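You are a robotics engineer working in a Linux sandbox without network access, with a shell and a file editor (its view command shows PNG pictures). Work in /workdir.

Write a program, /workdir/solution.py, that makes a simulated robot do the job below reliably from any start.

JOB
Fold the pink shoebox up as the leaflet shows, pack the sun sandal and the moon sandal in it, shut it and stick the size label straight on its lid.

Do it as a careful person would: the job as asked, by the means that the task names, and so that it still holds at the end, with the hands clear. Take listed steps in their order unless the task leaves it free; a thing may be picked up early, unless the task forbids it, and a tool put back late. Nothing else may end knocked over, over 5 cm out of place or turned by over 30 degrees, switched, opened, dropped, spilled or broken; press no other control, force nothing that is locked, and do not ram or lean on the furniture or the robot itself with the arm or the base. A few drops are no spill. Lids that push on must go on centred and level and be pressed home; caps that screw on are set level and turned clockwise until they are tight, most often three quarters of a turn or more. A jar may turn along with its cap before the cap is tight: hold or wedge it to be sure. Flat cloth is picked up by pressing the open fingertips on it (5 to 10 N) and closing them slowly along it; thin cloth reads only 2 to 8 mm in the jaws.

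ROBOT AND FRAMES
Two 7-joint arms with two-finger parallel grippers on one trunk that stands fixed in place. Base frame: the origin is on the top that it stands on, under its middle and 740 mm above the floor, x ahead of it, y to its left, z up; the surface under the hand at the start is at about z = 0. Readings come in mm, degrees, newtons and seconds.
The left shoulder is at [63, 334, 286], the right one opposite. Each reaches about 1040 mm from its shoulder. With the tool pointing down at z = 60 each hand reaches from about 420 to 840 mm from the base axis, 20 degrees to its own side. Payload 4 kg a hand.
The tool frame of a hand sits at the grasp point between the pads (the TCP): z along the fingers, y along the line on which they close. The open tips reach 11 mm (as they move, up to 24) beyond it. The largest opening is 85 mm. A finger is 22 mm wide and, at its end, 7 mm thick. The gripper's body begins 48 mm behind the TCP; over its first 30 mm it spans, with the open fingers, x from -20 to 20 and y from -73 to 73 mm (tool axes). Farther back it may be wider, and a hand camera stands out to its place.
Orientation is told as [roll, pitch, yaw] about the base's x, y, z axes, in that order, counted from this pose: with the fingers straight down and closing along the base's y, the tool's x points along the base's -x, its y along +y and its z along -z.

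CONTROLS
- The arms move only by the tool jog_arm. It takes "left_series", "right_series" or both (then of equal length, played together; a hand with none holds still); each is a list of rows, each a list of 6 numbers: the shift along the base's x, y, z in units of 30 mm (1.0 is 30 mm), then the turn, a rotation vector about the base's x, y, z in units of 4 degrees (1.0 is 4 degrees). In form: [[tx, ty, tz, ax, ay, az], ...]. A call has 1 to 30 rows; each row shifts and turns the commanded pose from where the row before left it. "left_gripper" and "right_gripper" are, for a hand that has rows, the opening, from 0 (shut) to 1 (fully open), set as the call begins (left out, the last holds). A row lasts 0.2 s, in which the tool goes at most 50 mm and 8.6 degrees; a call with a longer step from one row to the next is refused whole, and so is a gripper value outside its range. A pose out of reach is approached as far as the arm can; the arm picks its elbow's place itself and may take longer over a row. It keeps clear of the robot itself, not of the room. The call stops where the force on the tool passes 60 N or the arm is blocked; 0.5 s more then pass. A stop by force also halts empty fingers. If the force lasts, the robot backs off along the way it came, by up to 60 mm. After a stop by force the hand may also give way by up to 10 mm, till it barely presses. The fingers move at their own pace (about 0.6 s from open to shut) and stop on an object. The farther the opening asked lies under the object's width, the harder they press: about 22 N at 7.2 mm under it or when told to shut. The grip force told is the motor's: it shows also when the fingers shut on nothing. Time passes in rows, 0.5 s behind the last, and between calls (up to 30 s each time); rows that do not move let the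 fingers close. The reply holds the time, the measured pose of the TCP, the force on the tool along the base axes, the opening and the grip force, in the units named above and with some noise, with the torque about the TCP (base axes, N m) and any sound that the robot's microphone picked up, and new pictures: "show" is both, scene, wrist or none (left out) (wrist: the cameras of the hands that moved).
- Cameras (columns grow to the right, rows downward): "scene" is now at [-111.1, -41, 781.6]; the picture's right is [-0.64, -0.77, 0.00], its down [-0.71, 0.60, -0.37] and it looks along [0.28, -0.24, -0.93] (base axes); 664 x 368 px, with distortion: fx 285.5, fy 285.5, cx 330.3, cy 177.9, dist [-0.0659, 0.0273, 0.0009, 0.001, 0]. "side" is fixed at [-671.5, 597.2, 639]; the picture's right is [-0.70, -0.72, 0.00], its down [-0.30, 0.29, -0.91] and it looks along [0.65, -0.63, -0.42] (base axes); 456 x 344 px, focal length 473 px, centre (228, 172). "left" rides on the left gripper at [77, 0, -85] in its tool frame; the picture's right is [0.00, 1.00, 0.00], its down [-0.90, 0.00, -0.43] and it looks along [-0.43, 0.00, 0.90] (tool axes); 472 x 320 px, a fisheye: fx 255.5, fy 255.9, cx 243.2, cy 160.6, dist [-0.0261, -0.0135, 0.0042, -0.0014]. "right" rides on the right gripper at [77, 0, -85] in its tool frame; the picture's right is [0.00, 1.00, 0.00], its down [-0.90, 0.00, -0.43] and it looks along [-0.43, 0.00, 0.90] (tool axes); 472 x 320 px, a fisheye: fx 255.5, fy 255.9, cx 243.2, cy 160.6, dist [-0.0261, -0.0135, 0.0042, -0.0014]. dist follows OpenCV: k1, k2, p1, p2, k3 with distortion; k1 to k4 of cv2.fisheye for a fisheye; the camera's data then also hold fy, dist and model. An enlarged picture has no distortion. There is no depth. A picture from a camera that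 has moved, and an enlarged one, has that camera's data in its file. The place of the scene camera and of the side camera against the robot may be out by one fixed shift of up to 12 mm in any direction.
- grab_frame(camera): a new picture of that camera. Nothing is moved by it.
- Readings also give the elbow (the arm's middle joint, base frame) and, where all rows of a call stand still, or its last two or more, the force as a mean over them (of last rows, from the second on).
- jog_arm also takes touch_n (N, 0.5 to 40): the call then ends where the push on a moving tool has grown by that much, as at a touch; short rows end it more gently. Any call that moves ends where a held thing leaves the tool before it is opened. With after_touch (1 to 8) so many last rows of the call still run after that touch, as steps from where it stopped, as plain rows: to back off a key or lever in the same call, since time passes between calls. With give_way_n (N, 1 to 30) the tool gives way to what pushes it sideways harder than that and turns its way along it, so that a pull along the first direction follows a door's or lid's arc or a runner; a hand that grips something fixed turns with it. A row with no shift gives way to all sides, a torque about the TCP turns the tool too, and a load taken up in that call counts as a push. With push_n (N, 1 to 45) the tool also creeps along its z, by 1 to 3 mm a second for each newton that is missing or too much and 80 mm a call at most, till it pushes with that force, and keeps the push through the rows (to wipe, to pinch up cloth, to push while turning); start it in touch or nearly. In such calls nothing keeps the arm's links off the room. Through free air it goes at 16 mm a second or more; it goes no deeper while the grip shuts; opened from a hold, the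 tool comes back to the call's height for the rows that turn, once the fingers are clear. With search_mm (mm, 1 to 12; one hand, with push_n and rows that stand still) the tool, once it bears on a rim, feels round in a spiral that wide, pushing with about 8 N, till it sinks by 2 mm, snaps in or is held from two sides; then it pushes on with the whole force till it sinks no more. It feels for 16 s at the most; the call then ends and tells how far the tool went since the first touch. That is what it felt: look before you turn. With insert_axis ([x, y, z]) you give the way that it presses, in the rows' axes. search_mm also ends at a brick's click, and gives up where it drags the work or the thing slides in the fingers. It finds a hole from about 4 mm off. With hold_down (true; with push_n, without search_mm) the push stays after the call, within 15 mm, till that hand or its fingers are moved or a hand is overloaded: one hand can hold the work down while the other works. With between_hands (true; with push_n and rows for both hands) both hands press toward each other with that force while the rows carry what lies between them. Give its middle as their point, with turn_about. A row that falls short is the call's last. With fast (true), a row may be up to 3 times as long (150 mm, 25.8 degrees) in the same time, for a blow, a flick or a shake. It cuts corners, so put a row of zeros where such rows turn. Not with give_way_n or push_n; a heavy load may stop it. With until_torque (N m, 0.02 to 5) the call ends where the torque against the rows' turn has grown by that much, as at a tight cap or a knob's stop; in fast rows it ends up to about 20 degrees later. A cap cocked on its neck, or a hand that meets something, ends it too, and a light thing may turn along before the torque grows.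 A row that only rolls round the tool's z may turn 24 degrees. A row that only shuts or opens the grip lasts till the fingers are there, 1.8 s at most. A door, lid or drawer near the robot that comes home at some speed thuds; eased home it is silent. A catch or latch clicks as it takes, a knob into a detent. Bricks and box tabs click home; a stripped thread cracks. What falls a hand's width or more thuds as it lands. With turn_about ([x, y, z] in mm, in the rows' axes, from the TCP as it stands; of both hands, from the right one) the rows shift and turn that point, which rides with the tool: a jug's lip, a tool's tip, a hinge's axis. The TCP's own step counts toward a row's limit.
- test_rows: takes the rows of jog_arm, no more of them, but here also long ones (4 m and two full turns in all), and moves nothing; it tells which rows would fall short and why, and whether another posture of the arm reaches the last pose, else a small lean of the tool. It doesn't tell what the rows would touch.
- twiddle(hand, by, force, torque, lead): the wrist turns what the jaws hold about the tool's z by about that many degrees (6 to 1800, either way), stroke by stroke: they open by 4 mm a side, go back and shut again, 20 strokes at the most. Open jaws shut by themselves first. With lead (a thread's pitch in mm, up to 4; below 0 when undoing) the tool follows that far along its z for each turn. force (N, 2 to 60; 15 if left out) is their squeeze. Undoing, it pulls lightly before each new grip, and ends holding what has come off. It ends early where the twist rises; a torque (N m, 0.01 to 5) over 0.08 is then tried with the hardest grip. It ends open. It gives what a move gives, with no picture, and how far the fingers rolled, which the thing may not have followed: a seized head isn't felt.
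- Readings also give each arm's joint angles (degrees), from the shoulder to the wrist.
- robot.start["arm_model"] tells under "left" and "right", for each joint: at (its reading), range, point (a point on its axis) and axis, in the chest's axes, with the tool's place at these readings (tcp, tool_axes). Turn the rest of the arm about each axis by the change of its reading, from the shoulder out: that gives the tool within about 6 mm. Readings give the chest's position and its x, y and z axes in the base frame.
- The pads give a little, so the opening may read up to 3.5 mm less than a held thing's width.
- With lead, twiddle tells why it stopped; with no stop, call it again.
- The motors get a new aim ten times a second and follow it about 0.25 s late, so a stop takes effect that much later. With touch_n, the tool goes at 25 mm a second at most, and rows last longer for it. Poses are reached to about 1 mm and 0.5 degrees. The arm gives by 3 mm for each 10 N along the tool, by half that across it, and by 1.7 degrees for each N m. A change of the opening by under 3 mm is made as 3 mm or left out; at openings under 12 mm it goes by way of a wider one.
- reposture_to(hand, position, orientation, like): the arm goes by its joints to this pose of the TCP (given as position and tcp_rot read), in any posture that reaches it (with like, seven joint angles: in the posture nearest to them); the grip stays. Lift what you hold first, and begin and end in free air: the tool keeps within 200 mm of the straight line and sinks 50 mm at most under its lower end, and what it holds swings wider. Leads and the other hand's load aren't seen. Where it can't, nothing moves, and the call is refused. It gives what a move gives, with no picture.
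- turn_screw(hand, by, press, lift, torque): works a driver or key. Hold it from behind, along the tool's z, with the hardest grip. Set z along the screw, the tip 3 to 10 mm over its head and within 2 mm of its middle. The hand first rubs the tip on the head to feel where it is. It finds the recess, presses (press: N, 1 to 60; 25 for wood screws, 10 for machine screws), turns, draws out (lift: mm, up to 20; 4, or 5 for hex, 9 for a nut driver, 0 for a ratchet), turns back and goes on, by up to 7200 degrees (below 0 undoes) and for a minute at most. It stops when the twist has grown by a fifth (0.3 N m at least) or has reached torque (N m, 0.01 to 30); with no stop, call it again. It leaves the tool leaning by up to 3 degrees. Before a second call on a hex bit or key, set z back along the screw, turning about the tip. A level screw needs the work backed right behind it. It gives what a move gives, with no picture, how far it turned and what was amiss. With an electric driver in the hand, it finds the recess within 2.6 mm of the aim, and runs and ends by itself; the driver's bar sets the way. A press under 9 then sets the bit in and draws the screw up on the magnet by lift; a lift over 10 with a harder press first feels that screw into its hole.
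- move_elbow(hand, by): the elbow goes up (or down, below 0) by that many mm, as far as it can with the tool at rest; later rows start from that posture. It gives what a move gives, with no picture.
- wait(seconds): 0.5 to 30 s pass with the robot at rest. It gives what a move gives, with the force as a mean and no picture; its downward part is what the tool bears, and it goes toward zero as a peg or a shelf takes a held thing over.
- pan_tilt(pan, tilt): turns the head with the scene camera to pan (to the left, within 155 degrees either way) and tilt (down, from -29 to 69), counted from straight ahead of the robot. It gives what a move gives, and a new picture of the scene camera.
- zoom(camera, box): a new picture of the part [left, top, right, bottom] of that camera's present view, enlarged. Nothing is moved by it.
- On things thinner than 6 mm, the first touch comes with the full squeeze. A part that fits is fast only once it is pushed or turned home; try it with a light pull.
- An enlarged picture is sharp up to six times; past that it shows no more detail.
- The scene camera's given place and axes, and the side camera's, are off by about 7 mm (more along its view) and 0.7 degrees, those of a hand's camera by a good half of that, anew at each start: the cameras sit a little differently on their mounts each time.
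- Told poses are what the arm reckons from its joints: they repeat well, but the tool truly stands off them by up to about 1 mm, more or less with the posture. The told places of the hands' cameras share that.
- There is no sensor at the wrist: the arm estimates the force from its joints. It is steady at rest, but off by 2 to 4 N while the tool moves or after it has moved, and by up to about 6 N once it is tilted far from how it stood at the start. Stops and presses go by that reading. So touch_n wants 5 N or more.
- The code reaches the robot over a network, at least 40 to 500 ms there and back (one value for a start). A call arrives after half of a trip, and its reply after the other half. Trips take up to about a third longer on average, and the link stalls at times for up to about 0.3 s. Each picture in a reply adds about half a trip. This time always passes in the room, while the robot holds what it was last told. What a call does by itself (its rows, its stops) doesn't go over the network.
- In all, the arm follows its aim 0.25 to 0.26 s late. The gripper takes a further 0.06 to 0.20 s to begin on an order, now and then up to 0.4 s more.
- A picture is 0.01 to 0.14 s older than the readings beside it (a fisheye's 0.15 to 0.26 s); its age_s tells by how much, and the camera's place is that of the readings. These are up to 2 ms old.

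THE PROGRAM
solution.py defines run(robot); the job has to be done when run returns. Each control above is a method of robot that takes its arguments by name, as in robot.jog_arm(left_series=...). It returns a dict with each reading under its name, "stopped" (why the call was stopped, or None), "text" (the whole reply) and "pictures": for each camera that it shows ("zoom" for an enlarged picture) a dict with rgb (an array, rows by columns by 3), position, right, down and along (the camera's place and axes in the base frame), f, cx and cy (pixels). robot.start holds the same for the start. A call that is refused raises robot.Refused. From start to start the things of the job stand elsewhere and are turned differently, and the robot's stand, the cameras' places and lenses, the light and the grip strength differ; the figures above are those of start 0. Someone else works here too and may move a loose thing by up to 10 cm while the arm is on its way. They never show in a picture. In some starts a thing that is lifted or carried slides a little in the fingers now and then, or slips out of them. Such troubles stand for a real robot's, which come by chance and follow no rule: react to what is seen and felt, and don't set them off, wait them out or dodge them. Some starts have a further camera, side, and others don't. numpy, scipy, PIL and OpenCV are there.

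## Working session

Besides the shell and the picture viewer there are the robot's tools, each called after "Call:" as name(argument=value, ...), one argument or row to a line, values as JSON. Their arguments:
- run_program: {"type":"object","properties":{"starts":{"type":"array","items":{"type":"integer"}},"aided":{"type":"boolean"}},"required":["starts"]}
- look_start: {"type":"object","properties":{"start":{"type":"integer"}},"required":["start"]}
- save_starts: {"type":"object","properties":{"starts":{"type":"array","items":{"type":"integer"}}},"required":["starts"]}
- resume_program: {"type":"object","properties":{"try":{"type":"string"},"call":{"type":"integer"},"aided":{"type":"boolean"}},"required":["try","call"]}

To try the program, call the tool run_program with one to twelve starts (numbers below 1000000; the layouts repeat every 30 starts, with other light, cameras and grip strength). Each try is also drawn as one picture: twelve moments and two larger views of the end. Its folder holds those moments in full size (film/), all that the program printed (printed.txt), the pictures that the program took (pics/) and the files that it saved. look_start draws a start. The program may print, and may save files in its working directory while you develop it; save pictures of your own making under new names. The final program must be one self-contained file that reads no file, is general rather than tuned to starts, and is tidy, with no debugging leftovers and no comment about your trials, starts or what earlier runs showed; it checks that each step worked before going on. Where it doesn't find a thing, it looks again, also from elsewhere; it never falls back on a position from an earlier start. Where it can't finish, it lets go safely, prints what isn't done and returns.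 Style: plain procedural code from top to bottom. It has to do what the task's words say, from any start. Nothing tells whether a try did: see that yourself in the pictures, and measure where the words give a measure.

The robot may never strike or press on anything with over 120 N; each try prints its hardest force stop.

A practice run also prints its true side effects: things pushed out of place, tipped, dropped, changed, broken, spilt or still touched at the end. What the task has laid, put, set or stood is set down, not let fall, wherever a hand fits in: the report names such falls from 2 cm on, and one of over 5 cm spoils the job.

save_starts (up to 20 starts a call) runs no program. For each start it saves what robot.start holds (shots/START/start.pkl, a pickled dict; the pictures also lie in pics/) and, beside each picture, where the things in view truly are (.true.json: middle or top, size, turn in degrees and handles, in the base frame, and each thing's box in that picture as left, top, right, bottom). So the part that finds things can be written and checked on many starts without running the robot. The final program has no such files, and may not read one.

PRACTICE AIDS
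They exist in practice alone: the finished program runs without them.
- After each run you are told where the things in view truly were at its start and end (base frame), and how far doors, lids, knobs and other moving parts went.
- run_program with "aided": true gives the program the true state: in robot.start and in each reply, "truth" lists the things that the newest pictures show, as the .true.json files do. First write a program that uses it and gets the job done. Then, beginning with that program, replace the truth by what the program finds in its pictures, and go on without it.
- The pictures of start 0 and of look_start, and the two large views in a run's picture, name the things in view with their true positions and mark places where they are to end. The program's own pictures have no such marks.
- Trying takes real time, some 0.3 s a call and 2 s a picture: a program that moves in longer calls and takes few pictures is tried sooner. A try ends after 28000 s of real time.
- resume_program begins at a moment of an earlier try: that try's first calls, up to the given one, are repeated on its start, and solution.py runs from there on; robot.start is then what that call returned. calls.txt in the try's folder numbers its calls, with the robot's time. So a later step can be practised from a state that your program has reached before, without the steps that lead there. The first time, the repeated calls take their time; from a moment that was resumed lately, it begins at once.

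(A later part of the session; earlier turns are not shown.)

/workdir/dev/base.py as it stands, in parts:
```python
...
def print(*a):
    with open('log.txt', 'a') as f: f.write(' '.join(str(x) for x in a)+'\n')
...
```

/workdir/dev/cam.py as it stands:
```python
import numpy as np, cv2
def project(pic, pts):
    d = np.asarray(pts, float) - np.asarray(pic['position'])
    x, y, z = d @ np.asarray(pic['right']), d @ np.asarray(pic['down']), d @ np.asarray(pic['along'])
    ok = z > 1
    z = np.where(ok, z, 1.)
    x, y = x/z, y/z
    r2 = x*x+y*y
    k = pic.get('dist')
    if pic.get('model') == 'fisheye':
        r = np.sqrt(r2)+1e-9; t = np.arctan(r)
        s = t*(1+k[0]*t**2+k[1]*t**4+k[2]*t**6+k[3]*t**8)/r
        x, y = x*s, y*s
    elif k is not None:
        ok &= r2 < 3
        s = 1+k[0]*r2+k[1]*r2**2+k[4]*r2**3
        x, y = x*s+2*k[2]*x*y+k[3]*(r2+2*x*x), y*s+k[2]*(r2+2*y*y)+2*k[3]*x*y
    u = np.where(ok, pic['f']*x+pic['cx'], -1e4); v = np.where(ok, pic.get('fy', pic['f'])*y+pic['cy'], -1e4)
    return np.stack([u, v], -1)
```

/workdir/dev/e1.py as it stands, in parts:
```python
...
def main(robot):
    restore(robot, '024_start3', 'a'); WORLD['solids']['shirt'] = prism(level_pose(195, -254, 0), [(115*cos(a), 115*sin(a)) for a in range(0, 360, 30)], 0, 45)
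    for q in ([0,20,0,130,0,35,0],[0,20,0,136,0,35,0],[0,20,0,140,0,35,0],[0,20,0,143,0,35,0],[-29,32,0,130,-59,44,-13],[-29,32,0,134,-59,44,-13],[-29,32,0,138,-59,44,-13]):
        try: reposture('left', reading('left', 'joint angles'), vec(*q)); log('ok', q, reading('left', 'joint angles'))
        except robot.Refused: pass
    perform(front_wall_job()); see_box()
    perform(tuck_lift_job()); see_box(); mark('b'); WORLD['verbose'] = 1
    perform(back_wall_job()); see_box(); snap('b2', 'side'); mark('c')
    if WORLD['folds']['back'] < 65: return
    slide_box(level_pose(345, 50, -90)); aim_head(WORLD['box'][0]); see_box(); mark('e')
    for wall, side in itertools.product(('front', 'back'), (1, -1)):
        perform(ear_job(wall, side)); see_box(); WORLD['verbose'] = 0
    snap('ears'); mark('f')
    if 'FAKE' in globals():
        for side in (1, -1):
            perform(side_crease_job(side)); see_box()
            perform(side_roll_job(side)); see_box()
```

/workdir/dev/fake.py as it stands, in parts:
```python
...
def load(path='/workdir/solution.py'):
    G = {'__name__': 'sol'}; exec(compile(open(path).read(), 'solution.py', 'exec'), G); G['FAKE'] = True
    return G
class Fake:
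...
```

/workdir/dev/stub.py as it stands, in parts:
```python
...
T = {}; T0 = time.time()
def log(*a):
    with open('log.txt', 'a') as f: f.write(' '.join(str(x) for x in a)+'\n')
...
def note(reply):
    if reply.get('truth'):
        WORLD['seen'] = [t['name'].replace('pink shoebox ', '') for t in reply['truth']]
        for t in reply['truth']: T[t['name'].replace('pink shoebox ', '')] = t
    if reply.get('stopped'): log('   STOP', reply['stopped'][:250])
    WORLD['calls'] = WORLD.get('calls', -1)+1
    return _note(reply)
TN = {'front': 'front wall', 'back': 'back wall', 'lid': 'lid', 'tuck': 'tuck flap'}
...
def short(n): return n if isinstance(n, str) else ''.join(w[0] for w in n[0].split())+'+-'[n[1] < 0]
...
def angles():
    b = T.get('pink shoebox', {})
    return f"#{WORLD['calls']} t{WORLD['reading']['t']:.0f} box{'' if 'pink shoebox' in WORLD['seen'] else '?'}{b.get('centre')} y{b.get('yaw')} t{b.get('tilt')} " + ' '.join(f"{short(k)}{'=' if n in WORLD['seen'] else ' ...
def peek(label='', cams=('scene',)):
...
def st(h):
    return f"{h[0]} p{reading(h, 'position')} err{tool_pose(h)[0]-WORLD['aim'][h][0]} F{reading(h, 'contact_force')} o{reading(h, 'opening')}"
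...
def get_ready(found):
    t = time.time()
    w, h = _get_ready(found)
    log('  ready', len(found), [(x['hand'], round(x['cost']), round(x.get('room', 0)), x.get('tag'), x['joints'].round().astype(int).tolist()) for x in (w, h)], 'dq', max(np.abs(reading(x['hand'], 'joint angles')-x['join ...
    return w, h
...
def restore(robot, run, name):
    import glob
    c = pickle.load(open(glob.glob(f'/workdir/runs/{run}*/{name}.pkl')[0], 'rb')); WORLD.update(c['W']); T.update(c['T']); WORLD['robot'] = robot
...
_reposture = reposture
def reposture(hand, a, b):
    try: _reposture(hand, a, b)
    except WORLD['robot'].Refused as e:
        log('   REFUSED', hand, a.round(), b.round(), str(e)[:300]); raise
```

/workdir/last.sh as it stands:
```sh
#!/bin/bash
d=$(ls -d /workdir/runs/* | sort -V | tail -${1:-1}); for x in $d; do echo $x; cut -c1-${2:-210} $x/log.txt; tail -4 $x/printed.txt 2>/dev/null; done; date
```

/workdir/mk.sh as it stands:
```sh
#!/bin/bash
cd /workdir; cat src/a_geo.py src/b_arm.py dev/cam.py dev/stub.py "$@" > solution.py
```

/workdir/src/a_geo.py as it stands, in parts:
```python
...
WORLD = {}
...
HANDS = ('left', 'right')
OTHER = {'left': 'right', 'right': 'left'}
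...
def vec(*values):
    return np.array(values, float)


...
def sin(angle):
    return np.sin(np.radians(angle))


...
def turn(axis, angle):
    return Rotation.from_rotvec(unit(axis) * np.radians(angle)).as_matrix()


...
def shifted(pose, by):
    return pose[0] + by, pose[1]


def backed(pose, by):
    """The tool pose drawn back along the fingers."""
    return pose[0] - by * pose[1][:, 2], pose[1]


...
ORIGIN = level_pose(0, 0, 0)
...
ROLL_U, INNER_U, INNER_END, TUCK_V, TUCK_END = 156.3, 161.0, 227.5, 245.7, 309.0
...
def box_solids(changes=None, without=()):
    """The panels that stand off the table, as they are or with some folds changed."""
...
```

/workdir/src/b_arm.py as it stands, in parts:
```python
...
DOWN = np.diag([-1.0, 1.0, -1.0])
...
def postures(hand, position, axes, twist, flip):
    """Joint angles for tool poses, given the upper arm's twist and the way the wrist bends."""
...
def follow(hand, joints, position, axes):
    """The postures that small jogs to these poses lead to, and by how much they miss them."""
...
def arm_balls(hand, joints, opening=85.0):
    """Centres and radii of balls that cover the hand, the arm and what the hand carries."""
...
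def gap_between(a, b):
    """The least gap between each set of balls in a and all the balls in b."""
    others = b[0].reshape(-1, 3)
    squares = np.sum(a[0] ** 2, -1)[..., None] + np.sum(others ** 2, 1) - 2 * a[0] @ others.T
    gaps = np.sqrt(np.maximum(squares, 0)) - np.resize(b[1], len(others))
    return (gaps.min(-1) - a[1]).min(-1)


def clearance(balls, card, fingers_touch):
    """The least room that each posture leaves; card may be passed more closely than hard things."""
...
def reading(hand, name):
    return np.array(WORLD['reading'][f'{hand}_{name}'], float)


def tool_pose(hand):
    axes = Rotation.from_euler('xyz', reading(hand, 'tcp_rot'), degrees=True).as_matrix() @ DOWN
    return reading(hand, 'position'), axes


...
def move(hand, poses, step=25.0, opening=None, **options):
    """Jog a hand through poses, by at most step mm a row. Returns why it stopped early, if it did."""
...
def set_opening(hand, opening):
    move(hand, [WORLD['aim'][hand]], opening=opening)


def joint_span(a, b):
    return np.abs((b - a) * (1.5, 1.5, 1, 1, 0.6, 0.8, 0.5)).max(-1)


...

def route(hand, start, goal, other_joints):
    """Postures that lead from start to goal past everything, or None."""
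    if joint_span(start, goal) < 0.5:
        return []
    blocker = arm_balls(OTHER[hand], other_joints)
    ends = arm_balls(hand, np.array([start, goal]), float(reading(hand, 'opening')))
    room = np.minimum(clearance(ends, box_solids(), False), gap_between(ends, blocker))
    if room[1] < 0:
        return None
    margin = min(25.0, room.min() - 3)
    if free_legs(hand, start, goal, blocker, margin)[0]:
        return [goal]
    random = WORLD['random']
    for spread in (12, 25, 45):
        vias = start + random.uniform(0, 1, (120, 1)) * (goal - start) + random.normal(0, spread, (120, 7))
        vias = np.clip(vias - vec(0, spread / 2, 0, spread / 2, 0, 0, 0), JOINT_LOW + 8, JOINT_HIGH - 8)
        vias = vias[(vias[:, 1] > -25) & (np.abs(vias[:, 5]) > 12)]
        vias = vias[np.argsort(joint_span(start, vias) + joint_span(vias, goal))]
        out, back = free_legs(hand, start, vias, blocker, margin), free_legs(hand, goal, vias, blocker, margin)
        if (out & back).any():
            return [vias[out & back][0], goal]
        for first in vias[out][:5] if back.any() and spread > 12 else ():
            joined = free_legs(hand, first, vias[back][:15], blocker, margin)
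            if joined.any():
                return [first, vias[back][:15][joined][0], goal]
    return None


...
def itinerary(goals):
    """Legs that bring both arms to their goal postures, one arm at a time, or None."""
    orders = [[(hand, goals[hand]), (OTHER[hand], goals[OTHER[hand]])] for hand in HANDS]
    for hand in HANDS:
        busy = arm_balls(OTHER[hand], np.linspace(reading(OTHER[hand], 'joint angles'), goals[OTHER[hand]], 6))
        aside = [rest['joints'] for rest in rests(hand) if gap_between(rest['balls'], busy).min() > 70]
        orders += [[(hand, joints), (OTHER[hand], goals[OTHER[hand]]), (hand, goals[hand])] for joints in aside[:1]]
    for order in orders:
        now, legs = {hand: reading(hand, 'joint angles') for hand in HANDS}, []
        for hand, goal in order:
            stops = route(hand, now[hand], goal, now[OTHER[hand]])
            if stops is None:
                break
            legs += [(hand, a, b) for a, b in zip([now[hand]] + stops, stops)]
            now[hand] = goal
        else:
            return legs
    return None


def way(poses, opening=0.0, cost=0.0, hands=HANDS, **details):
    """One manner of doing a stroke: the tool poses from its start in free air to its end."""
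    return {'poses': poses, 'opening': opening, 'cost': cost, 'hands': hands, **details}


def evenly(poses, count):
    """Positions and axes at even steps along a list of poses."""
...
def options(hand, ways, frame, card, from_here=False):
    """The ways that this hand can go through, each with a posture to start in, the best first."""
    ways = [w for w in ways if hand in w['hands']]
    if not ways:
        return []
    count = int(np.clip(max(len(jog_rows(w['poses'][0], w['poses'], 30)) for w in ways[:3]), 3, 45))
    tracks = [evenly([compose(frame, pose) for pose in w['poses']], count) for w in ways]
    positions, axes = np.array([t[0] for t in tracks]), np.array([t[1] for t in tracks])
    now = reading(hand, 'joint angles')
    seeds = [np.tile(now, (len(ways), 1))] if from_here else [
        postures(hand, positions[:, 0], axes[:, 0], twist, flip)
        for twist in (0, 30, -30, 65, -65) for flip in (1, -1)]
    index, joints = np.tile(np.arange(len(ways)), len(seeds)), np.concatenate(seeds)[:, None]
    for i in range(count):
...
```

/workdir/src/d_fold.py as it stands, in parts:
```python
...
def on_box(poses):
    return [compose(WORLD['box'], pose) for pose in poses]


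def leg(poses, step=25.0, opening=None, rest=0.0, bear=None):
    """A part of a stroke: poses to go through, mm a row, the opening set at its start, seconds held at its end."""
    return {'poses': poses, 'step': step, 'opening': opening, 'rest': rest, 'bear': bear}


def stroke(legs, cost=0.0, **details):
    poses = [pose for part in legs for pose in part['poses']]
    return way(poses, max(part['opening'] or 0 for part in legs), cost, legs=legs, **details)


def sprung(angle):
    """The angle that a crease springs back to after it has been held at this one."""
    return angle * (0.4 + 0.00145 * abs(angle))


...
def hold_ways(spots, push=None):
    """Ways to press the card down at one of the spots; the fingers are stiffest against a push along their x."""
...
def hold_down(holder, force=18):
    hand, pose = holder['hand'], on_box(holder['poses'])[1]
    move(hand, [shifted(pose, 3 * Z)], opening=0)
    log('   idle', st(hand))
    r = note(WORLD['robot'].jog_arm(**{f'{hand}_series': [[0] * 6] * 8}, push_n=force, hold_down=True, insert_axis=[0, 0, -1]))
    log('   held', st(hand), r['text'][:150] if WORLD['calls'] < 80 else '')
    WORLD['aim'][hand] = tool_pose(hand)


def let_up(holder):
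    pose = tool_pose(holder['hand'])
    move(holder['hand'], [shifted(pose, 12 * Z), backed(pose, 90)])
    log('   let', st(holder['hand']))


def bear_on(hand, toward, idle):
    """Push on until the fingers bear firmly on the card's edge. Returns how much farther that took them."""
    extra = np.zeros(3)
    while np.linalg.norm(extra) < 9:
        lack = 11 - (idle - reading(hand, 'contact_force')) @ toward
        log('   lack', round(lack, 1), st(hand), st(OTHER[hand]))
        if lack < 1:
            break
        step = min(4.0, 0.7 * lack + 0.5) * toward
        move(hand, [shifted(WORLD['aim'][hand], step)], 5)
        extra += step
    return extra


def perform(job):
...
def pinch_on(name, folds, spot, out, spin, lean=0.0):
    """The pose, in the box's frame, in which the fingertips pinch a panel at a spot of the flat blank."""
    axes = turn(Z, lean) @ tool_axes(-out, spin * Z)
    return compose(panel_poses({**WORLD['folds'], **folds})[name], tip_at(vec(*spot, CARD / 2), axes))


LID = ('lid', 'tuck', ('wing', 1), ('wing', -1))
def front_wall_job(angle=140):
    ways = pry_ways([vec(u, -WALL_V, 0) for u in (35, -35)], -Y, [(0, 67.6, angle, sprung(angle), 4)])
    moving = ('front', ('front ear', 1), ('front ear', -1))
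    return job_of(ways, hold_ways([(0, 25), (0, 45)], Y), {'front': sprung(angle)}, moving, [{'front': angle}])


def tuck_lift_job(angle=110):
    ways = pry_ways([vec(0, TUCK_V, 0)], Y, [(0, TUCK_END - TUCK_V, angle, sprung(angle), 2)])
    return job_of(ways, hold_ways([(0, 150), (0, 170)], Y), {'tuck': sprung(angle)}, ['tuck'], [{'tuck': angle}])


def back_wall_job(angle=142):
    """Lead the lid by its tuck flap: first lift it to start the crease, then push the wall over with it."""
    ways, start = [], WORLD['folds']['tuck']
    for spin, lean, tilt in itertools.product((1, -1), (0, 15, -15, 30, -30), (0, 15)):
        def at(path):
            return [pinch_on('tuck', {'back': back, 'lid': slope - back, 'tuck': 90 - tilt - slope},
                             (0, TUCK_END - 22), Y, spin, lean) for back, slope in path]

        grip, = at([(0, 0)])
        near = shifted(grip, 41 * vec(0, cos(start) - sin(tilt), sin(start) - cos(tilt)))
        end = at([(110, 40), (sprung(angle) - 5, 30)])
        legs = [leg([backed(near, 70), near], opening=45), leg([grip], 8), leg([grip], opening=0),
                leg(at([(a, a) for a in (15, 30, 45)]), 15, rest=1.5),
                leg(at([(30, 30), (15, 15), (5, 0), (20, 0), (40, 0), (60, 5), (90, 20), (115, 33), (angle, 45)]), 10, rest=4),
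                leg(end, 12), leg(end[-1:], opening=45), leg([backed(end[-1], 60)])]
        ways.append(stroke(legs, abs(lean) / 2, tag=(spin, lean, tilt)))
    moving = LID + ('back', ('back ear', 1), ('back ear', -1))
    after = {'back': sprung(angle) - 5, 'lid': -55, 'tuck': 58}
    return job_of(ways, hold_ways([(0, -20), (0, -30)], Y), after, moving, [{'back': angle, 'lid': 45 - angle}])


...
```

```bash
cd /workdir && ./last.sh 1 230
```

```text
/workdir/runs/028_start3
ok [0, 20, 0, 130, 0, 35, 0] [ -1.3  20.   -1.5 129.9   1.   35.   -1.1]
ok [0, 20, 0, 136, 0, 35, 0] [ -1.5  19.9  -1.5 136.2   1.   34.8  -1. ]
ok [0, 20, 0, 140, 0, 35, 0] [ -1.3  20.   -1.5 140.    1.   34.9  -1.3]
ok [0, 20, 0, 143, 0, 35, 0] [ -1.8  19.8  -1.6 143.1   0.9  34.7  -0.8]
ok [-29, 32, 0, 130, -59, 44, -13] [-28.6  31.9   0.6 130.1 -59.1  44.2 -13. ]
ok [-29, 32, 0, 134, -59, 44, -13] [-28.7  31.9   0.6 134.2 -59.2  44.2 -12.9]
ok [-29, 32, 0, 138, -59, 44, -13] [-28.9  32.1   0.6 138.1 -59.2  44.4 -12.6]
  ready 38 [('left', 6, 55, (1, 0), [-11, 23, 30, 126, -19, 36, -45]), ('right', 12, 39, ((0, 25), 270, -40), [52, 46, 0, 94, 108, -30, 110])] dq 2.0 real 18
   idle r p[325.1 319.   29.9] err[-0.2 -0.1 -0.3] F[-0.7  0.7 -4. ] o0.0
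   held r p[326.1 320.9  26.5] err[ 0.8  1.8 -3.7] F[-2.8 -6.9 18.8] o0.0 t: 144.8
left_position: [325.1, 513.0, 109.7]
left_tcp_rot: [0.2, 0.0, -79.8]
left_contact_force: [0.8, -1.1, -0.6]
left_mean force: [0.77, -1.11, -0.
   lack -1.4 l p[327.7 502.6  24.1] err[-0.8  6.9  0.9] F[-2.6 11.3  1.4] o0.0 r p[326.4 320.8  26.5] err[ 0.3 -0.1  0. ] F[-2.1 -6.5 18.1] o0.0
   let r p[336.4 260.1  78.2] err[ -1.   -2.4 -16.4] F[-0.3  0.8 -5.1] o0.0
see #76 t164 box[320.0, 357.0, 1.0] y-171.0 t0 front=81
   REFUSED left [-12.  12.  18. 130. -38.  35. -21.] [-32.  32.   0. 137. -57.  45. -14.] it found no way there; nothing moved
   REFUSED left [-11.  11.  18. 131. -38.  35. -22.] [-32.  32.   0. 137. -57.  45. -14.] it found no way there; nothing moved
   REFUSED left [-11.  11.  18. 131. -38.  35. -22.] [-32.  32.   0. 137. -57.  45. -14.] it found no way there; nothing moved
   REFUSED left [-11.  11.  18. 131. -38.  35. -22.] [-32.  32.   0. 137. -57.  45. -14.] it found no way there; nothing moved
   REFUSED left [-11.  11.  18. 131. -38.  35. -22.] [-32.  32.   0. 137. -57.  45. -14.] it found no way there; nothing moved
   REFUSED left [-11.  11.  18. 131. -38.  35. -22.] [-32.  32.   0. 137. -57.  45. -14.] it found no way there; nothing moved
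   REFUSED left [-11.  11.  18. 131. -38.  35. -22.] [-32.  32.   0. 137. -57.  45. -14.] it found no way there; nothing moved
   REFUSED left [-11.  11.  18. 131. -38.  35. -22.] [-32.  32.   0. 137. -57.  45. -14.] it found no way there; nothing moved
ion.py", line 777, in perform
    work, holder = get_ready(pairings(job['ways'], job['holds'], WORLD['box'], job['card'], job['swept']))
                   ~~~~~~~~~^^^^^^^^^^^^^^^^^^^^^^^^^^^^^^^^^^^^^^^^^^^^^^^^^^^^^^^^^^^^^^^^^^^^^^^^^^^^^^
  File "solution.py", line 619, in get_ready
    w, h = _get_ready(found)
           ~~~~~~~~~~^^^^^^^
  File "solution.py", line 554, in get_ready
    raise RuntimeError('the hands find no way to the work')
RuntimeError: the hands find no way to the work

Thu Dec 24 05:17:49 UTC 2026
```

```bash
cd /workdir && cat > dev/e2.py <<'EOF'
def run(robot):
    try: main(robot)
    except Exception: log(traceback.format_exc()[-500:])
def goto(h, pose, g=0):
    o = options(h, [way([pose, pose])], ORIGIN, [])[0]
    reposture(h, reading(h, 'joint angles'), o['joints'])
def gap(q, g):
    return float(gap_between(arm_balls('left', q, g), arm_balls('right', reading('right', 'joint angles'), g)))
def main(robot):
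    restore(robot, '024_start3', 'a')
    for h in HANDS: set_opening(h, 0)
    for sr, sl, tilt in ((90, 270, 0), (270, 90, 0), (0, 0, 0), (90, 0, 0), (90, 90, 0), (90, 270, 25), (90, 90, 25)):
        pl = (vec(400, 250, 130), turn(X, -tilt) @ turn(Z, sl) @ DOWN)
        goto('left', pl); goto('right', (vec(400, -100, 130), turn(Z, sr) @ DOWN))
        r = robot.test_rows(left_series=[[0, -1/3, 0, 0, 0, 0]]*30)
        q = reading('left', 'joint angles')[None]; qs = []
        for i in range(1, 31):
            q, _ = follow('left', q, (pl[0]-10*i*Y)[None], pl[1][None]); qs.append(q[0])
        log(sr, sl, tilt, 'cams', tool_pose('right')[1][:, 0], pl[1][:, 0], r['text'][:260])
        log('   my gaps', [round(gap(q, 0)) for q in qs][9::2])
        for i in range(8, 30):
            if gap(qs[i], 0) > 110: continue
            if gap(qs[i], 0) < 5: break
            try: _reposture('left', reading('left', 'joint angles'), qs[i])
            except robot.Refused as e: log('   refused at row', i+1, gap(qs[i], 0), e); break
        move('left', [pl])
EOF
./mk.sh dev/truth.py src/d_fold.py dev/e2.py
```

```text
(no output)
```

Call:
resume_program(
  try="024_start3",
  call=57,
)

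```text
start 3: the program ran to its end; ended at 286 s after 100 calls; force stops 0; side effects: none; picture: runs/029_start3/film.png
truly, at the start (base frame, mm): pink shoebox middle [306.0, 490.0, 1.0], turned 173.0 degrees; sun sandal middle [332.0, 55.0, 14.0], turned -19.0 degrees; pink shoebox inside top [305.0, 486.0, 2.0], turned 173.0 degrees; moon sandal middle [38.0, 145.0, 14.0], turned -13.0 degrees; size label middle [299.0, 723.0, 75.0], turned 101.0 degrees; label feeder middle [263.0, 716.0, 38.0], turned 101.0 degrees; pink shoebox right front ear middle [206.0, 596.0, 1.0], turned to -0.0 degrees (shut 90.0, open 0.0); pink shoebox right wall top middle [148.0, 510.0, 1.0], turned to 0.0 degrees (shut 90.0, open 0.0); pink shoebox right outer wall middle [185.0, 506.0, 1.0], turned to -0.0 degrees (shut 90.0, open 0.0); pink shoebox right inner wall middle [113.0, 515.0, 1.0], turned to 0.0 degrees (shut 90.0, open 0.0); pink shoebox front wall middle [318.0, 583.0, 1.0], turned to 0.0 degrees (shut 90.0, open 0.0); pink shoebox tuck flap middle [271.0, 216.0, 1.0], turned to -0.0 degrees (shut 90.0, open 0.0); pink shoebox left lid wing middle [387.0, 290.0, 1.0], turned to 0.0 degrees (shut 90.0, open 0.0); pink shoebox right back ear middle [182.0, 413.0, 1.0], turned to 0.0 degrees (shut 90.0, open 0.0); pink shoebox lid middle [282.0, 304.0, 1.0], turned to 0.0 degrees (shut 90.0, open 0.0); pink shoebox left front ear middle [430.0, 567.0, 1.0], turned to -0.0 degrees (shut 90.0, open 0.0)
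truly, at the end (base frame, mm): pink shoebox middle [318.0, 359.0, 1.0], turned -170.0 degrees; sun sandal middle [380.0, -400.0, 14.0], turned 90.0 degrees; pink shoebox inside top [319.0, 355.0, 2.0], turned -170.0 degrees; moon sandal middle [380.0, -481.0, 14.0], turned -90.0 degrees; size label middle [299.0, 723.0, 75.0], turned 101.0 degrees; pink shoebox left back ear middle [446.0, 288.0, 1.0], turned to 0.7 degrees (shut 90.0, open 0.0); pink shoebox back wall middle [335.0, 266.0, 1.0], turned to -0.0 degrees (shut 90.0, open 0.0); pink shoebox left lid wing middle [456.0, 192.0, 1.0], turned to 0.8 degrees (shut 90.0, open 0.0); pink shoebox lid middle [351.0, 175.0, 1.0], turned to 0.0 degrees (shut 90.0, open 0.0); pink shoebox left outer wall middle [439.0, 381.0, 1.0], turned to 0.0 degrees (shut 90.0, open 0.0); pink shoebox left wall top middle [475.0, 387.0, 1.0], turned to -0.1 degrees (shut 90.0, open 0.0); pink shoebox tuck flap middle [367.0, 87.0, 1.0], turned to 0.0 degrees (shut 90.0, open 0.0); pink shoebox right back ear middle [224.0, 248.0, 1.0], turned to 0.7 degrees (shut 90.0, open 0.0); pink shoebox right lid wing middle [247.0, 155.0, 1.0], turned to 0.9 degrees (shut 90.0, open 0.0); pink shoebox left inner wall middle [510.0, 393.0, 1.0], turned to -0.1 degrees (shut 90.0, open 0.0); pink shoebox left front ear middle [413.0, 470.0, 1.0], turned to 0.3 degrees (shut 90.0, open 0.0)
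truly, parts that move: pink shoebox right front ear turns from 90 (shut) to 0 (open) degrees: -0 at the start, -0 to -0 on the way, -0 at the end; pink shoebox right wall top turns from 90 (shut) to 0 (open) degrees: 0 at the start, 0 to 0 on the way, 0 at the end; pink shoebox right outer wall turns from 90 (shut) to 0 (open) degrees: -0 at the start, -0 to -0 on the way, -0 at the end; pink shoebox right inner wall turns from 90 (shut) to 0 (open) degrees: 0 at the start, 0 to 0 on the way, 0 at the end; pink shoebox front wall turns from 90 (shut) to 0 (open) degrees: 0 at the start, 0 to 0 on the way, 0 at the end; pink shoebox tuck flap turns from 90 (shut) to 0 (open) degrees: -0 at the start, -0 to -0 on the way, 0 at the end; pink shoebox left lid wing turns from 90 (shut) to 0 (open) degrees: 0 at the start, 0 to 0.8 on the way, 0.8 at the end; pink shoebox right back ear turns from 90 (shut) to 0 (open) degrees: 0 at the start, 0 to 0.7 on the way, 0.7 at the end
```

```bash
cd /workdir && ./last.sh 1 330
```

```text
/workdir/runs/029_start3
90 270 0 cams [ 0. -1.  0.] [0. 1. 0.] left hand would fall short: row 25, 26, 27, 28, 29, 30 (row 25: the arm would meet the other arm; short by 6.0 mm and 0.0 degrees; no clear posture reaches the last pose from here; it does with the tool turned by [-11.0, -11.0, 0.0] degrees about the base axes
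   my gaps [121, 101, 81, 61, 41, 21, 1, -19, -39, -45, -65]
270 90 0 cams [0. 1. 0.] [-0. -1.  0.] left hand would fall short: row 27, 28, 29, 30 (row 27: the arm would meet the other arm; short by 10.0 mm and 0.0 degrees; no clear posture reaches the last pose from here; it does with the tool turned by [-11.0, -11.0, 0.0] degrees about the base axes)
   my gaps [45, 25, 5, -15, -34, -29, -39, -49, -38, -45, -65]
0 0 0 cams [-1.  0. -0.] [-1.  0.  0.] left hand would fall short: row 26, 27, 28, 29, 30 (row 26: the arm would meet the other arm; short by 10.0 mm and 0.0 degrees; no clear posture reaches the last pose from here; it does with the tool turned by [-15.0, 0.0, 0.0] degrees about the base axes)
   my gaps [108, 88, 68, 48, 28, 8, -12, -32, -32, -45, -65]
90 0 0 cams [-0. -1.  0.] [-1.  0.  0.] left hand would fall short: row 26, 27, 28, 29, 30 (row 26: the arm would meet the other arm; short by 10.0 mm and 0.0 degrees; no clear posture reaches the last pose from here; it does with the tool turned by [-15.0, 0.0, 0.0] degrees about the base axes)
   my gaps [119, 99, 80, 61, 43, 25, 9, -6, -26, -46, -66]
90 90 0 cams [-0. -1.  0.] [-0. -1.  0.] left hand would fall short: row 27, 28, 29, 30 (row 27: the arm would meet the other arm; short by 10.0 mm and 0.0 degrees; no clear posture reaches the last pose from here; it does with the tool turned by [-11.0, -11.0, 0.0] degrees about the base axes)
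   my gaps [83, 63, 43, 23, 3, -17, -37, -30, -38, -46, -66]
90 270 25 cams [-0. -1.  0.] [ 0.   0.9 -0.4] every row is in reach
   my gaps [169, 149, 129, 109, 89, 69, 49, 29, 9, -10, -29]
90 90 25 cams [-0. -1.  0.] [-0.  -0.9  0.4] every row is in reach
   my gaps [135, 115, 95, 76, 56, 37, 18, 0, -15, -23, -42]
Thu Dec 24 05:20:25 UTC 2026
```

```bash
cd /workdir
python3 - <<'EOF'
s=open('src/b_arm.py').read()
s=s.replace("""def route(hand, start, goal, other_joints):""","""def route(hand, start, goal, other_joints, apart):""")
s=s.replace("""    blocker = arm_balls(OTHER[hand], other_joints)
    ends = arm_balls(hand, np.array([start, goal]), float(reading(hand, 'opening')))
    room = np.minimum(clearance(ends, box_solids(), False), gap_between(ends, blocker))
    if room[1] < 0:
        return None
""","""    blocker = arm_balls(OTHER[hand], other_joints, float(reading(OTHER[hand], 'opening')))
    ends = arm_balls(hand, np.array([start, goal]), float(reading(hand, 'opening')))
    gaps = gap_between(ends, blocker)
    room = np.minimum(clearance(ends, box_solids(), False), gaps)
    if room[1] < 0 or gaps[1] < apart:
        return None
""")
s=s.replace("""            stops = route(hand, now[hand], goal, now[OTHER[hand]])
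""","""            settled = joint_span(now[OTHER[hand]], goals[OTHER[hand]]) < 0.5
            stops = route(hand, now[hand], goal, now[OTHER[hand]], 0 if settled else 45)
""")
open('src/b_arm.py','w').write(s)
s=open('src/d_fold.py').read()
s=s.replace("""    log('   idle', st(hand))
    r = note(""","""    note(""").replace("""    log('   held', st(hand), r['text'][:150] if WORLD['calls'] < 80 else '')
""","")
s=s.replace("""    move(holder['hand'], [shifted(pose, 12 * Z), backed(pose, 90)])
    log('   let', st(holder['hand']))
""","""    WORLD['aim'][holder['hand']] = shifted(pose, -10 * Z)
    move(holder['hand'], [shifted(pose, 8 * Z), backed(shifted(pose, 8 * Z), 85)])
    WORLD['aim'][holder['hand']] = tool_pose(holder['hand'])
""")
s=s.replace("log('   lack', round(lack, 1), st(hand), st(OTHER[hand]))","log('   lack', round(lack, 1))")
open('src/d_fold.py','w').write(s)
s=open('dev/e1.py').read()
a=s.index("    for q in (["); b=s.index("    perform(front_wall_job())")
open('dev/e1.py','w').write(s[:a]+s[b:])
s=open('dev/stub.py').read()
s=s.replace("""x.get('tag'), x['joints'].round().astype(int).tolist()) for x""","""x.get('tag')) for x""")
s=s.replace("""f"{h[0]} p{reading(h, 'position')} err{tool_pose(h)[0]-WORLD['aim'][h][0]} F{reading(h, 'contact_force')} o{reading(h, 'opening')}\"""","""f"{h[0]} e{((tool_pose(h)[0]-WORLD['aim'][h][0])@WORLD['box'][1]).round().astype(int).tolist()} F{(reading(h, 'contact_force')@WORLD['box'][1]).round().astype(int).tolist()} o{reading(h, 'opening')}".replace(', ', ',')""")
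s=s.replace("""def angles():
    b = T.get('pink shoebox', {})
""","""LAST = {}
def angles():
    b = T.get('pink shoebox', {})
    now = {'box': f"{[round(x) for x in b.get('centre', [])]}y{b.get('yaw', 0):.0f}t{b.get('tilt')}".replace(' ', '')}
    now.update({short(k): f"{'=' if n in WORLD['seen'] else '?'}{round(T[n]['now']) if abs(T[n]['now']) > 1.5 else 0}" for k, n in TN.items() if n in T})
    out = ' '.join(k+v for k, v in now.items() if LAST.get(k, '=0')[1:] != v[1:]); LAST.update(now)
    return f"#{WORLD['calls']} t{WORLD['reading']['t']:.0f} "+out
""")
import re
s=re.sub(r"""    return f"#\{WORLD\['calls'\]\} t\{WORLD\['reading'\]\['t'\]:.0f\} box.*\n""","",s)
open('dev/stub.py','w').write(s)
EOF
./mk.sh dev/truth.py src/d_fold.py dev/e1.py; python3 dev/fake.py runs/024_start3/a.pkl 2>&1 | tail -3 | cut -c1-200
```

```text
RuntimeError: the hands find no way to the work

sim time 369.8529159494061 calls 164
```

Call:
resume_program(
  try="024_start3",
  call=57,
  aided=true,
)

```text
start 3: the program ran to its end; ended at 233 s after 52 calls; force stops 0; side effects: none; picture: runs/030_start3/film.png
truly, at the start (base frame, mm): pink shoebox middle [306.0, 490.0, 1.0], turned 173.0 degrees; sun sandal middle [332.0, 55.0, 14.0], turned -19.0 degrees; pink shoebox inside top [305.0, 486.0, 2.0], turned 173.0 degrees; moon sandal middle [38.0, 145.0, 14.0], turned -13.0 degrees; size label middle [299.0, 723.0, 75.0], turned 101.0 degrees; label feeder middle [263.0, 716.0, 38.0], turned 101.0 degrees; pink shoebox right front ear middle [206.0, 596.0, 1.0], turned to -0.0 degrees (shut 90.0, open 0.0); pink shoebox right wall top middle [148.0, 510.0, 1.0], turned to 0.0 degrees (shut 90.0, open 0.0); pink shoebox right outer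 wall middle [185.0, 506.0, 1.0], turned to -0.0 degrees (shut 90.0, open 0.0); pink shoebox right inner wall middle [113.0, 515.0, 1.0], turned to 0.0 degrees (shut 90.0, open 0.0); pink shoebox front wall middle [318.0, 583.0, 1.0], turned to 0.0 degrees (shut 90.0, open 0.0); pink shoebox tuck flap middle [271.0, 216.0, 1.0], turned to -0.0 degrees (shut 90.0, open 0.0); pink shoebox left lid wing middle [387.0, 290.0, 1.0], turned to 0.0 degrees (shut 90.0, open 0.0); pink shoebox right back ear middle [182.0, 413.0, 1.0], turned to 0.0 degrees (shut 90.0, open 0.0); pink shoebox lid middle [282.0, 304.0, 1.0], turned to 0.0 degrees (shut 90.0, open 0.0); pink shoebox left front ear middle [430.0, 567.0, 1.0], turned to -0.0 degrees (shut 90.0, open 0.0)
truly, at the end (base frame, mm): pink shoebox middle [320.0, 365.0, 1.0], turned -171.0 degrees; sun sandal middle [380.0, -400.0, 14.0], turned 90.0 degrees; pink shoebox inside top [320.0, 361.0, 2.0], turned -171.0 degrees; moon sandal middle [380.0, -481.0, 14.0], turned -90.0 degrees; size label middle [299.0, 723.0, 75.0], turned 101.0 degrees; pink shoebox front wall middle [309.0, 430.0, 34.0], turned to 80.6 degrees (shut 90.0, open 0.0); pink shoebox tuck flap middle [350.0, 173.0, 144.0], turned to 14.5 degrees (shut 90.0, open 0.0); pink shoebox right front ear middle [198.0, 412.0, 33.0], turned to -0.7 degrees (shut 90.0, open 0.0); pink shoebox left front ear middle [420.0, 448.0, 33.0], turned to -0.7 degrees (shut 90.0, open 0.0); pink shoebox right outer wall middle [199.0, 346.0, 1.0], turned to 0.1 degrees (shut 90.0, open 0.0); pink shoebox left outer wall middle [441.0, 384.0, 1.0], turned to 0.2 degrees (shut 90.0, open 0.0); pink shoebox back wall middle [334.0, 273.0, 7.0], turned to 9.7 degrees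 (shut 90.0, open 0.0); pink shoebox lid middle [344.0, 211.0, 64.0], turned to 50.2 degrees (shut 90.0, open 0.0); pink shoebox right wall top middle [163.0, 340.0, 1.0], turned to -0.0 degrees (shut 90.0, open 0.0); pink shoebox left wall top middle [476.0, 390.0, 1.0], turned to -0.1 degrees (shut 90.0, open 0.0); pink shoebox right back ear middle [223.0, 256.0, 7.0], turned to 0.6 degrees (shut 90.0, open 0.0)
truly, parts that move: pink shoebox right front ear turns from 90 (shut) to 0 (open) degrees: -0 at the start, -6.5 to 0.4 on the way, -0.7 at the end; pink shoebox right wall top turns from 90 (shut) to 0 (open) degrees: 0 at the start, 0 to 0 on the way, -0 at the end; pink shoebox right outer wall turns from 90 (shut) to 0 (open) degrees: -0 at the start, -0 to 0.1 on the way, 0.1 at the end; pink shoebox right inner wall turns from 90 (shut) to 0 (open) degrees: 0 at the start, 0 to 0 on the way, 0 at the end; pink shoebox front wall turns from 90 (shut) to 0 (open) degrees: 0 at the start, 0 to 141.3 on the way, 80.6 at the end; pink shoebox tuck flap turns from 90 (shut) to 0 (open) degrees: -0 at the start, -15.7 to 109 on the way, 14.5 at the end; pink shoebox left lid wing turns from 90 (shut) to 0 (open) degrees: 0 at the start, 0 to 0.8 on the way, 0.7 at the end; pink shoebox right back ear turns from 90 (shut) to 0 (open) degrees: 0 at the start, 0 to 0.7 on the way, 0.6 at the end
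```

```bash
cd /workdir && ./last.sh 1 230
```

```text
/workdir/runs/030_start3
  ready 43 [('left', 9, 55, (1, 0)), ('right', 12, 39, ((0, 25), 270, -40))] dq 2.0 real 9
   lack 0.4
see #69 t150 box[320,359,1]y-171t0 front=81
  ready 17 [('right', 7, 55, (1, 0)), ('left', 9, 39, ((0, 150), 90, -40))] dq 2.0 real 53
   lack -0.5
see #82 t189 box[320,361,1]y-171t0 tuck=59
=== MARK b call 82 t 188.7
  ready 16 [('right', 3, 96, (-1, 0, 0)), ('left', 21, 18, ((0, -20), 90, -20))] dq 1.0 real 83
   0 r e[0,0,0] F[0,0,-4] o44.8 #88 t203 
   1 r e[0,0,0] F[0,1,-4] o44.8 #90 t204 tuck=70
   2 r e[0,0,0] F[-1,1,-3] o2.0 #92 t206 tuck=90
   3 r e[0,0,-1] F[0,0,-4] o2.0 #95 t211 box[319,360,1]y-171t0 back=38 lid=10 tuck=42
   4 r e[0,0,0] F[-3,0,-3] o2.0 #99 t225 box[320,365,1]y-171t0 back=10 lid=96 tuck=-16
   5 r e[0,0,0] F[-1,-2,-3] o2.0 #101 t228 back=17 lid=47 tuck=25
   6 r e[0,0,0] F[-1,-1,-2] o44.8 #103 t229 back=11 lid=50 tuck=16
   7 r e[0,0,0] F[-1,-1,-1] o44.8 #105 t230 back=10 tuck=14
see #107 t232 
b2 #109 t232 
=== MARK c call 109 t 232.4
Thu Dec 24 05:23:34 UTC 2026
```

```bash
cd /workdir && python3 - <<'EOF'
s=open('src/d_fold.py').read()
a=s.index("def back_wall_job"); b=s.index("    moving = LID + ('back'")
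s=s[:a]+'''def back_wall_job(angle=145):
    """Lead the lid by its tuck flap: lever it off the table, then push the wall up and over with it."""
    ways, start = [], WORLD['folds']['tuck']
    for spin, lean, lever in itertools.product((1, -1), (0, 15, -15, 30, -30), (32, 24)):
        def at(path):
            return [pinch_on('tuck', {'back': back, 'lid': slope - back, 'tuck': stand - slope},
                             (0, TUCK_END - 22), Y, spin, lean) for back, slope, stand in path]

        grip, low = at([(0, 0, start)]), start - lever
        tent = [(a, -np.degrees(np.arcsin(0.55 * sin(a))), low) for a in (0, 15, 30, 45)]
        end = at([(110, 40, 90), (sprung(angle) - 8, 30, 90)])
        legs = [leg([backed(grip[0], 70)] + grip, opening=40), leg(grip, opening=0), leg(at(tent), 4),
                leg(at([(65, -10, 70), (90, 15, 85), (115, 33, 90), (angle, 48, 90)]), 10, rest=4),
                leg(end, 12), leg(end[-1:], opening=45), leg([backed(end[-1], 60)])]
        ways.append(stroke(legs, abs(lean) / 2 + 32 - lever, tag=(spin, lean, lever)))
'''+s[b:]
s=s.replace("def tuck_lift_job(angle=110)","def tuck_lift_job(angle=142)")
open('src/d_fold.py','w').write(s)
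s=open('dev/e1.py').read()
s=s.replace("restore(robot, '024_start3', 'a');","restore(robot, '024_start3', 'a');")
open('dev/e1.py','w').write(s)
EOF
./mk.sh dev/truth.py src/d_fold.py dev/e1.py; python3 dev/fake.py runs/024_start3/a.pkl 2>&1 | grep -E '  ready|NONE' | cut -c1-200 | head -3
```

```text
  ready 43 [('left', 9, 55, (1, 0)), ('right', 12, 39, ((0, 25), 270, -40))] dq 0.0 real 1
  ready 19 [('right', 7, 55, (1, 0)), ('left', 10, 37, ((0, 150), 90, -40))] dq 0.0 real 2
  ready 6 [('right', 10, 55, (-1, 0, 32)), ('left', 24, 14, ((0, -20), 90, -20))] dq 0.0 real 3
```

Call:
resume_program(
  try="024_start3",
  call=57,
  aided=true,
)

```text
start 3: the program ran to its end; ended at 226 s after 48 calls; force stops 0; side effects: none; picture: runs/031_start3/film.png
truly, at the start (base frame, mm): pink shoebox middle [306.0, 490.0, 1.0], turned 173.0 degrees; sun sandal middle [332.0, 55.0, 14.0], turned -19.0 degrees; pink shoebox inside top [305.0, 486.0, 2.0], turned 173.0 degrees; moon sandal middle [38.0, 145.0, 14.0], turned -13.0 degrees; size label middle [299.0, 723.0, 75.0], turned 101.0 degrees; label feeder middle [263.0, 716.0, 38.0], turned 101.0 degrees; pink shoebox right front ear middle [206.0, 596.0, 1.0], turned to -0.0 degrees (shut 90.0, open 0.0); pink shoebox right wall top middle [148.0, 510.0, 1.0], turned to 0.0 degrees (shut 90.0, open 0.0); pink shoebox right outer wall middle [185.0, 506.0, 1.0], turned to -0.0 degrees (shut 90.0, open 0.0); pink shoebox right inner wall middle [113.0, 515.0, 1.0], turned to 0.0 degrees (shut 90.0, open 0.0); pink shoebox front wall middle [318.0, 583.0, 1.0], turned to 0.0 degrees (shut 90.0, open 0.0); pink shoebox tuck flap middle [271.0, 216.0, 1.0], turned to -0.0 degrees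 (shut 90.0, open 0.0); pink shoebox left lid wing middle [387.0, 290.0, 1.0], turned to 0.0 degrees (shut 90.0, open 0.0); pink shoebox right back ear middle [182.0, 413.0, 1.0], turned to 0.0 degrees (shut 90.0, open 0.0); pink shoebox lid middle [282.0, 304.0, 1.0], turned to 0.0 degrees (shut 90.0, open 0.0); pink shoebox left front ear middle [430.0, 567.0, 1.0], turned to -0.0 degrees (shut 90.0, open 0.0)
truly, at the end (base frame, mm): pink shoebox middle [318.0, 380.0, 1.0], turned -171.0 degrees; sun sandal middle [380.0, -400.0, 14.0], turned 90.0 degrees; pink shoebox inside top [319.0, 376.0, 2.0], turned -171.0 degrees; moon sandal middle [380.0, -481.0, 14.0], turned -90.0 degrees; size label middle [299.0, 723.0, 75.0], turned 101.0 degrees; pink shoebox front wall middle [308.0, 445.0, 34.0], turned to 79.6 degrees (shut 90.0, open 0.0); pink shoebox tuck flap middle [349.0, 179.0, 133.0], turned to 28.8 degrees (shut 90.0, open 0.0); pink shoebox right front ear middle [197.0, 428.0, 33.0], turned to -0.7 degrees (shut 90.0, open 0.0); pink shoebox left front ear middle [420.0, 462.0, 33.0], turned to -0.7 degrees (shut 90.0, open 0.0); pink shoebox right outer wall middle [197.0, 361.0, 1.0], turned to 0.1 degrees (shut 90.0, open 0.0); pink shoebox back wall middle [333.0, 287.0, 5.0], turned to 7.0 degrees (shut 90.0, open 0.0); pink shoebox left outer wall middle [439.0, 398.0, 1.0], turned to 0.1 degrees (shut 90.0, open 0.0); pink shoebox lid middle [343.0, 218.0, 56.0], turned to 45.7 degrees (shut 90.0, open 0.0); pink shoebox right wall top middle [161.0, 355.0, 1.0], turned to -0.0 degrees (shut 90.0, open 0.0); pink shoebox left wall top middle [475.0, 404.0, 1.0], turned to -0.1 degrees (shut 90.0, open 0.0); pink shoebox right back ear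 middle [221.0, 271.0, 5.0], turned to 0.6 degrees (shut 90.0, open 0.0)
truly, parts that move: pink shoebox right front ear turns from 90 (shut) to 0 (open) degrees: -0 at the start, -6.4 to 0.3 on the way, -0.7 at the end; pink shoebox right wall top turns from 90 (shut) to 0 (open) degrees: 0 at the start, 0 to 0 on the way, -0 at the end; pink shoebox right outer wall turns from 90 (shut) to 0 (open) degrees: -0 at the start, -0 to 0.1 on the way, 0.1 at the end; pink shoebox right inner wall turns from 90 (shut) to 0 (open) degrees: 0 at the start, 0 to 0 on the way, 0 at the end; pink shoebox front wall turns from 90 (shut) to 0 (open) degrees: 0 at the start, 0 to 141.2 on the way, 79.6 at the end; pink shoebox tuck flap turns from 90 (shut) to 0 (open) degrees: -0 at the start, -10.1 to 143.2 on the way, 28.8 at the end; pink shoebox left lid wing turns from 90 (shut) to 0 (open) degrees: 0 at the start, 0 to 0.8 on the way, 0.7 at the end; pink shoebox right back ear turns from 90 (shut) to 0 (open) degrees: 0 at the start, 0 to 0.7 on the way, 0.6 at the end
```

```bash
cd /workdir && ./last.sh 1 230
```

```text
/workdir/runs/031_start3
  ready 43 [('left', 9, 55, (1, 0)), ('right', 12, 39, ((0, 25), 270, -40))] dq 1.0 real 9
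   lack -0.3
see #69 t150 box[321,359,1]y-171t0 front=81
  ready 17 [('right', 7, 55, (1, 0)), ('left', 9, 39, ((0, 150), 90, -40))] dq 2.0 real 56
   lack -0.1
see #82 t190 box[319,360,1]y-171t0 tuck=80
=== MARK b call 82 t 189.9
  ready 6 [('right', 19, 58, (-1, 0, 24)), ('left', 21, 17, ((0, -20), 90, -20))] dq 4.0 real 89
   0 r e[0,0,0] F[0,0,-2] o40.0 #88 t202 
   1 r e[0,-1,0] F[-1,0,-2] o2.0 #90 t203 
   2 r e[-2,10,0] F[-2,14,0] o2.4 #92 t207 box[320,375,1]y-171t0 front=80 tuck=60
   3 r e[0,1,-1] F[-1,1,-3] o2.0 #95 t218 box[318,382,1]y-171t0 back=9 lid=92 tuck=-10
   4 r e[1,-1,-1] F[-1,-6,-8] o2.0 #97 t220 box[318,380,1]y-171t0 back=26 lid=27 tuck=35
   5 r e[1,-2,-1] F[1,0,-4] o44.8 #99 t222 back=7 lid=46 tuck=29
   6 r e[1,1,0] F[-2,0,-2] o44.8 #101 t224 
see #103 t226 
b2 #105 t226 
=== MARK c call 105 t 225.7
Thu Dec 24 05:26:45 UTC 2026
```

```bash
cd /workdir && python3 - <<'EOF'
s=open('src/d_fold.py').read()
s=s.replace("""leg(grip, opening=0), leg(at(tent), 4),""","""leg(grip, opening=0),
                leg(at([(a, a, start + (110 - start) * a / 75) for a in (15, 30, 45, 60, 75)]), 15, rest=3),
                leg(at([(a, a, low + 0.8 * a) for a in (60, 45, 30, 15, 0)]), 15), leg(at(tent), 4),""")
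s=s.replace("def back_wall_job(angle=145)","def back_wall_job(angle=155)").replace("(115, 33, 90), (angle, 48, 90)]), 10, rest=4","(120, 40, 90), (angle, 62, 90)]), 10, rest=5")
s=s.replace("end = at([(110, 40, 90), (sprung(angle) - 8, 30, 90)])","end = at([(120, 50, 90), (sprung(angle) - 10, 36, 90)])")
s=s.replace("hold_ways([(0, -20), (0, -30)], Y), after, moving, [{'back': angle, 'lid': 45 - angle}]","hold_ways([(0, -25), (0, -35)], Y), after, moving, [{'back': angle, 'lid': 62 - angle}]")
s=s.replace("(32, 24))","(30, 20))").replace("32 - lever","(30 - lever) / 2")
open('src/d_fold.py','w').write(s)
s=open('dev/e1.py').read()
a=s.index("    restore(robot"); b=s.index("    perform(back_wall_job())")
s=s[:a]+"    restore(robot, '031_start3', 'b'); WORLD['verbose'] = 1\n"+s[b:]
open('dev/e1.py','w').write(s)
EOF
./mk.sh dev/truth.py src/d_fold.py dev/e1.py; python3 dev/fake.py runs/031_start3/b.pkl 2>&1 | grep -E '  ready|NONE' | cut -c1-200 | head -4; grep -n grab_frame runs/031_start3/calls.txt | sed -n '8,14p' | tr '\n' ' '
```

```text
   NONE left work all 53 nocard 53 nothing 53
   NONE left help all 8 nocard 594 nothing 594
   NONE right work all 0 nocard 0 nothing 0
   NONE right help all 0 nocard 342 nothing 342
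69:69 150.0 s grab_frame 82:82 190.1 s grab_frame 88:88 202.1 s grab_frame 90:90 203.6 s grab_frame 92:92 207.4 s grab_frame 95:95 217.9 s grab_frame 97:97 220.6 s grab_frame 
```

```bash
cd /workdir && python3 - <<'EOF'
s=open('src/d_fold.py').read()
s=s.replace("(90, 15, 85), (120, 40, 90), (angle, 62, 90)","(90, 15, 80), (120, 38, 85), (angle, 55, 85)")
s=s.replace("end = at([(120, 50, 90), (sprung(angle) - 10, 36, 90)])","end = at([(120, 45, 85), (sprung(angle) - 10, 32, 85)])")
s=s.replace("[{'back': angle, 'lid': 62 - angle}]","[{'back': angle, 'lid': 55 - angle, 'tuck': 30}]")
open('src/d_fold.py','w').write(s)
s=open('src/b_arm.py').read()
s=s.replace("for w in ways[:3]), 3, 45))","for w in ways[:3]), 3, 70))")
open('src/b_arm.py','w').write(s)
EOF
./mk.sh dev/truth.py src/d_fold.py dev/e1.py; python3 dev/fake.py runs/031_start3/b.pkl 2>&1 | grep -E '  ready|NONE' | cut -c1-200 | head -4
cat > /tmp/t.py <<'EOF'
import sys; sys.path.insert(0,'dev')
from fake import *
G=load(); globals().update(G); G['log']=print
r=Fake(G,'runs/031_start3/b.pkl'); restore(r,'031_start3','b')
w=back_wall_job()['ways'][10]
P,A=evenly(on_box(w['poses']),60)
q=postures('right',P[:1],A[:1],0,1)
for i in range(60):
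    q,m=follow('right',q,P[i:i+1],A[i:i+1]); print(P[i],q[0],m) if i%6==0 else 0
EOF
python3 /tmp/t.py
```

```text
   NONE left work all 61 nocard 61 nothing 61
   NONE left help all 72 nocard 594 nothing 594
   NONE right work all 0 nocard 0 nothing 0
   NONE right help all 0 nocard 342 nothing 342
[362.   93.8 134.2] [ 49.9  34.2  -0.   94.2 -10.8  45.5 -33.6] [0.]
[357.3 123.2 121.8] [ 58.4  40.    4.9  84.4  -6.6  53.6 -41.7] [1.3]
[346.2 192.  204.6] [ 67.2  50.8   8.6  47.3  -0.8  89.8 -52.1] [1.7]
[334.9 261.8 238.1] [  53.4  157.9    7.4 -206.5   -2.3  240.3  -55.1] [35.7]
[348.2 179.6 204.9] [ 53.8  94.8  13.1 -64.6 -25.5 146.1 -67.5] [2.]
[358.5 115.8 143.3] [ 47.4 111.7   0.2 -97.8 -31.7 149.9 -68.1] [1.]
[364.4  79.2  62.2] [  42.4  131.1  -12.5 -115.6  -40.5  139.8  -60.4] [1.3]
[356.2 129.6  93.5] [  47.6  119.8   -1.4 -102.   -30.3  143.2  -65. ] [1.6]
[346.3 191.  171.5] [ 53.7 101.6   8.3 -74.3 -24.3 143.5 -67.4] [0.9]
[335.4 258.2 203.6] [ 58.7  90.9  12.5 -50.3 -21.8 133.3 -66.1] [1.6]
```

```bash
cd /workdir && sed -i 's/start + (110 - start) \* a \/ 75/start + (88 - start) * a \/ 75/' src/d_fold.py; ./mk.sh dev/truth.py src/d_fold.py dev/e1.py; python3 dev/fake.py runs/031_start3/b.pkl 2>&1 | grep -E '  ready|NONE' | cut -c1-200 | head -4
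```

```text
   NONE left work all 68 nocard 68 nothing 68
   NONE left help all 72 nocard 594 nothing 594
   NONE right work all 0 nocard 0 nothing 0
   NONE right help all 0 nocard 342 nothing 342
```

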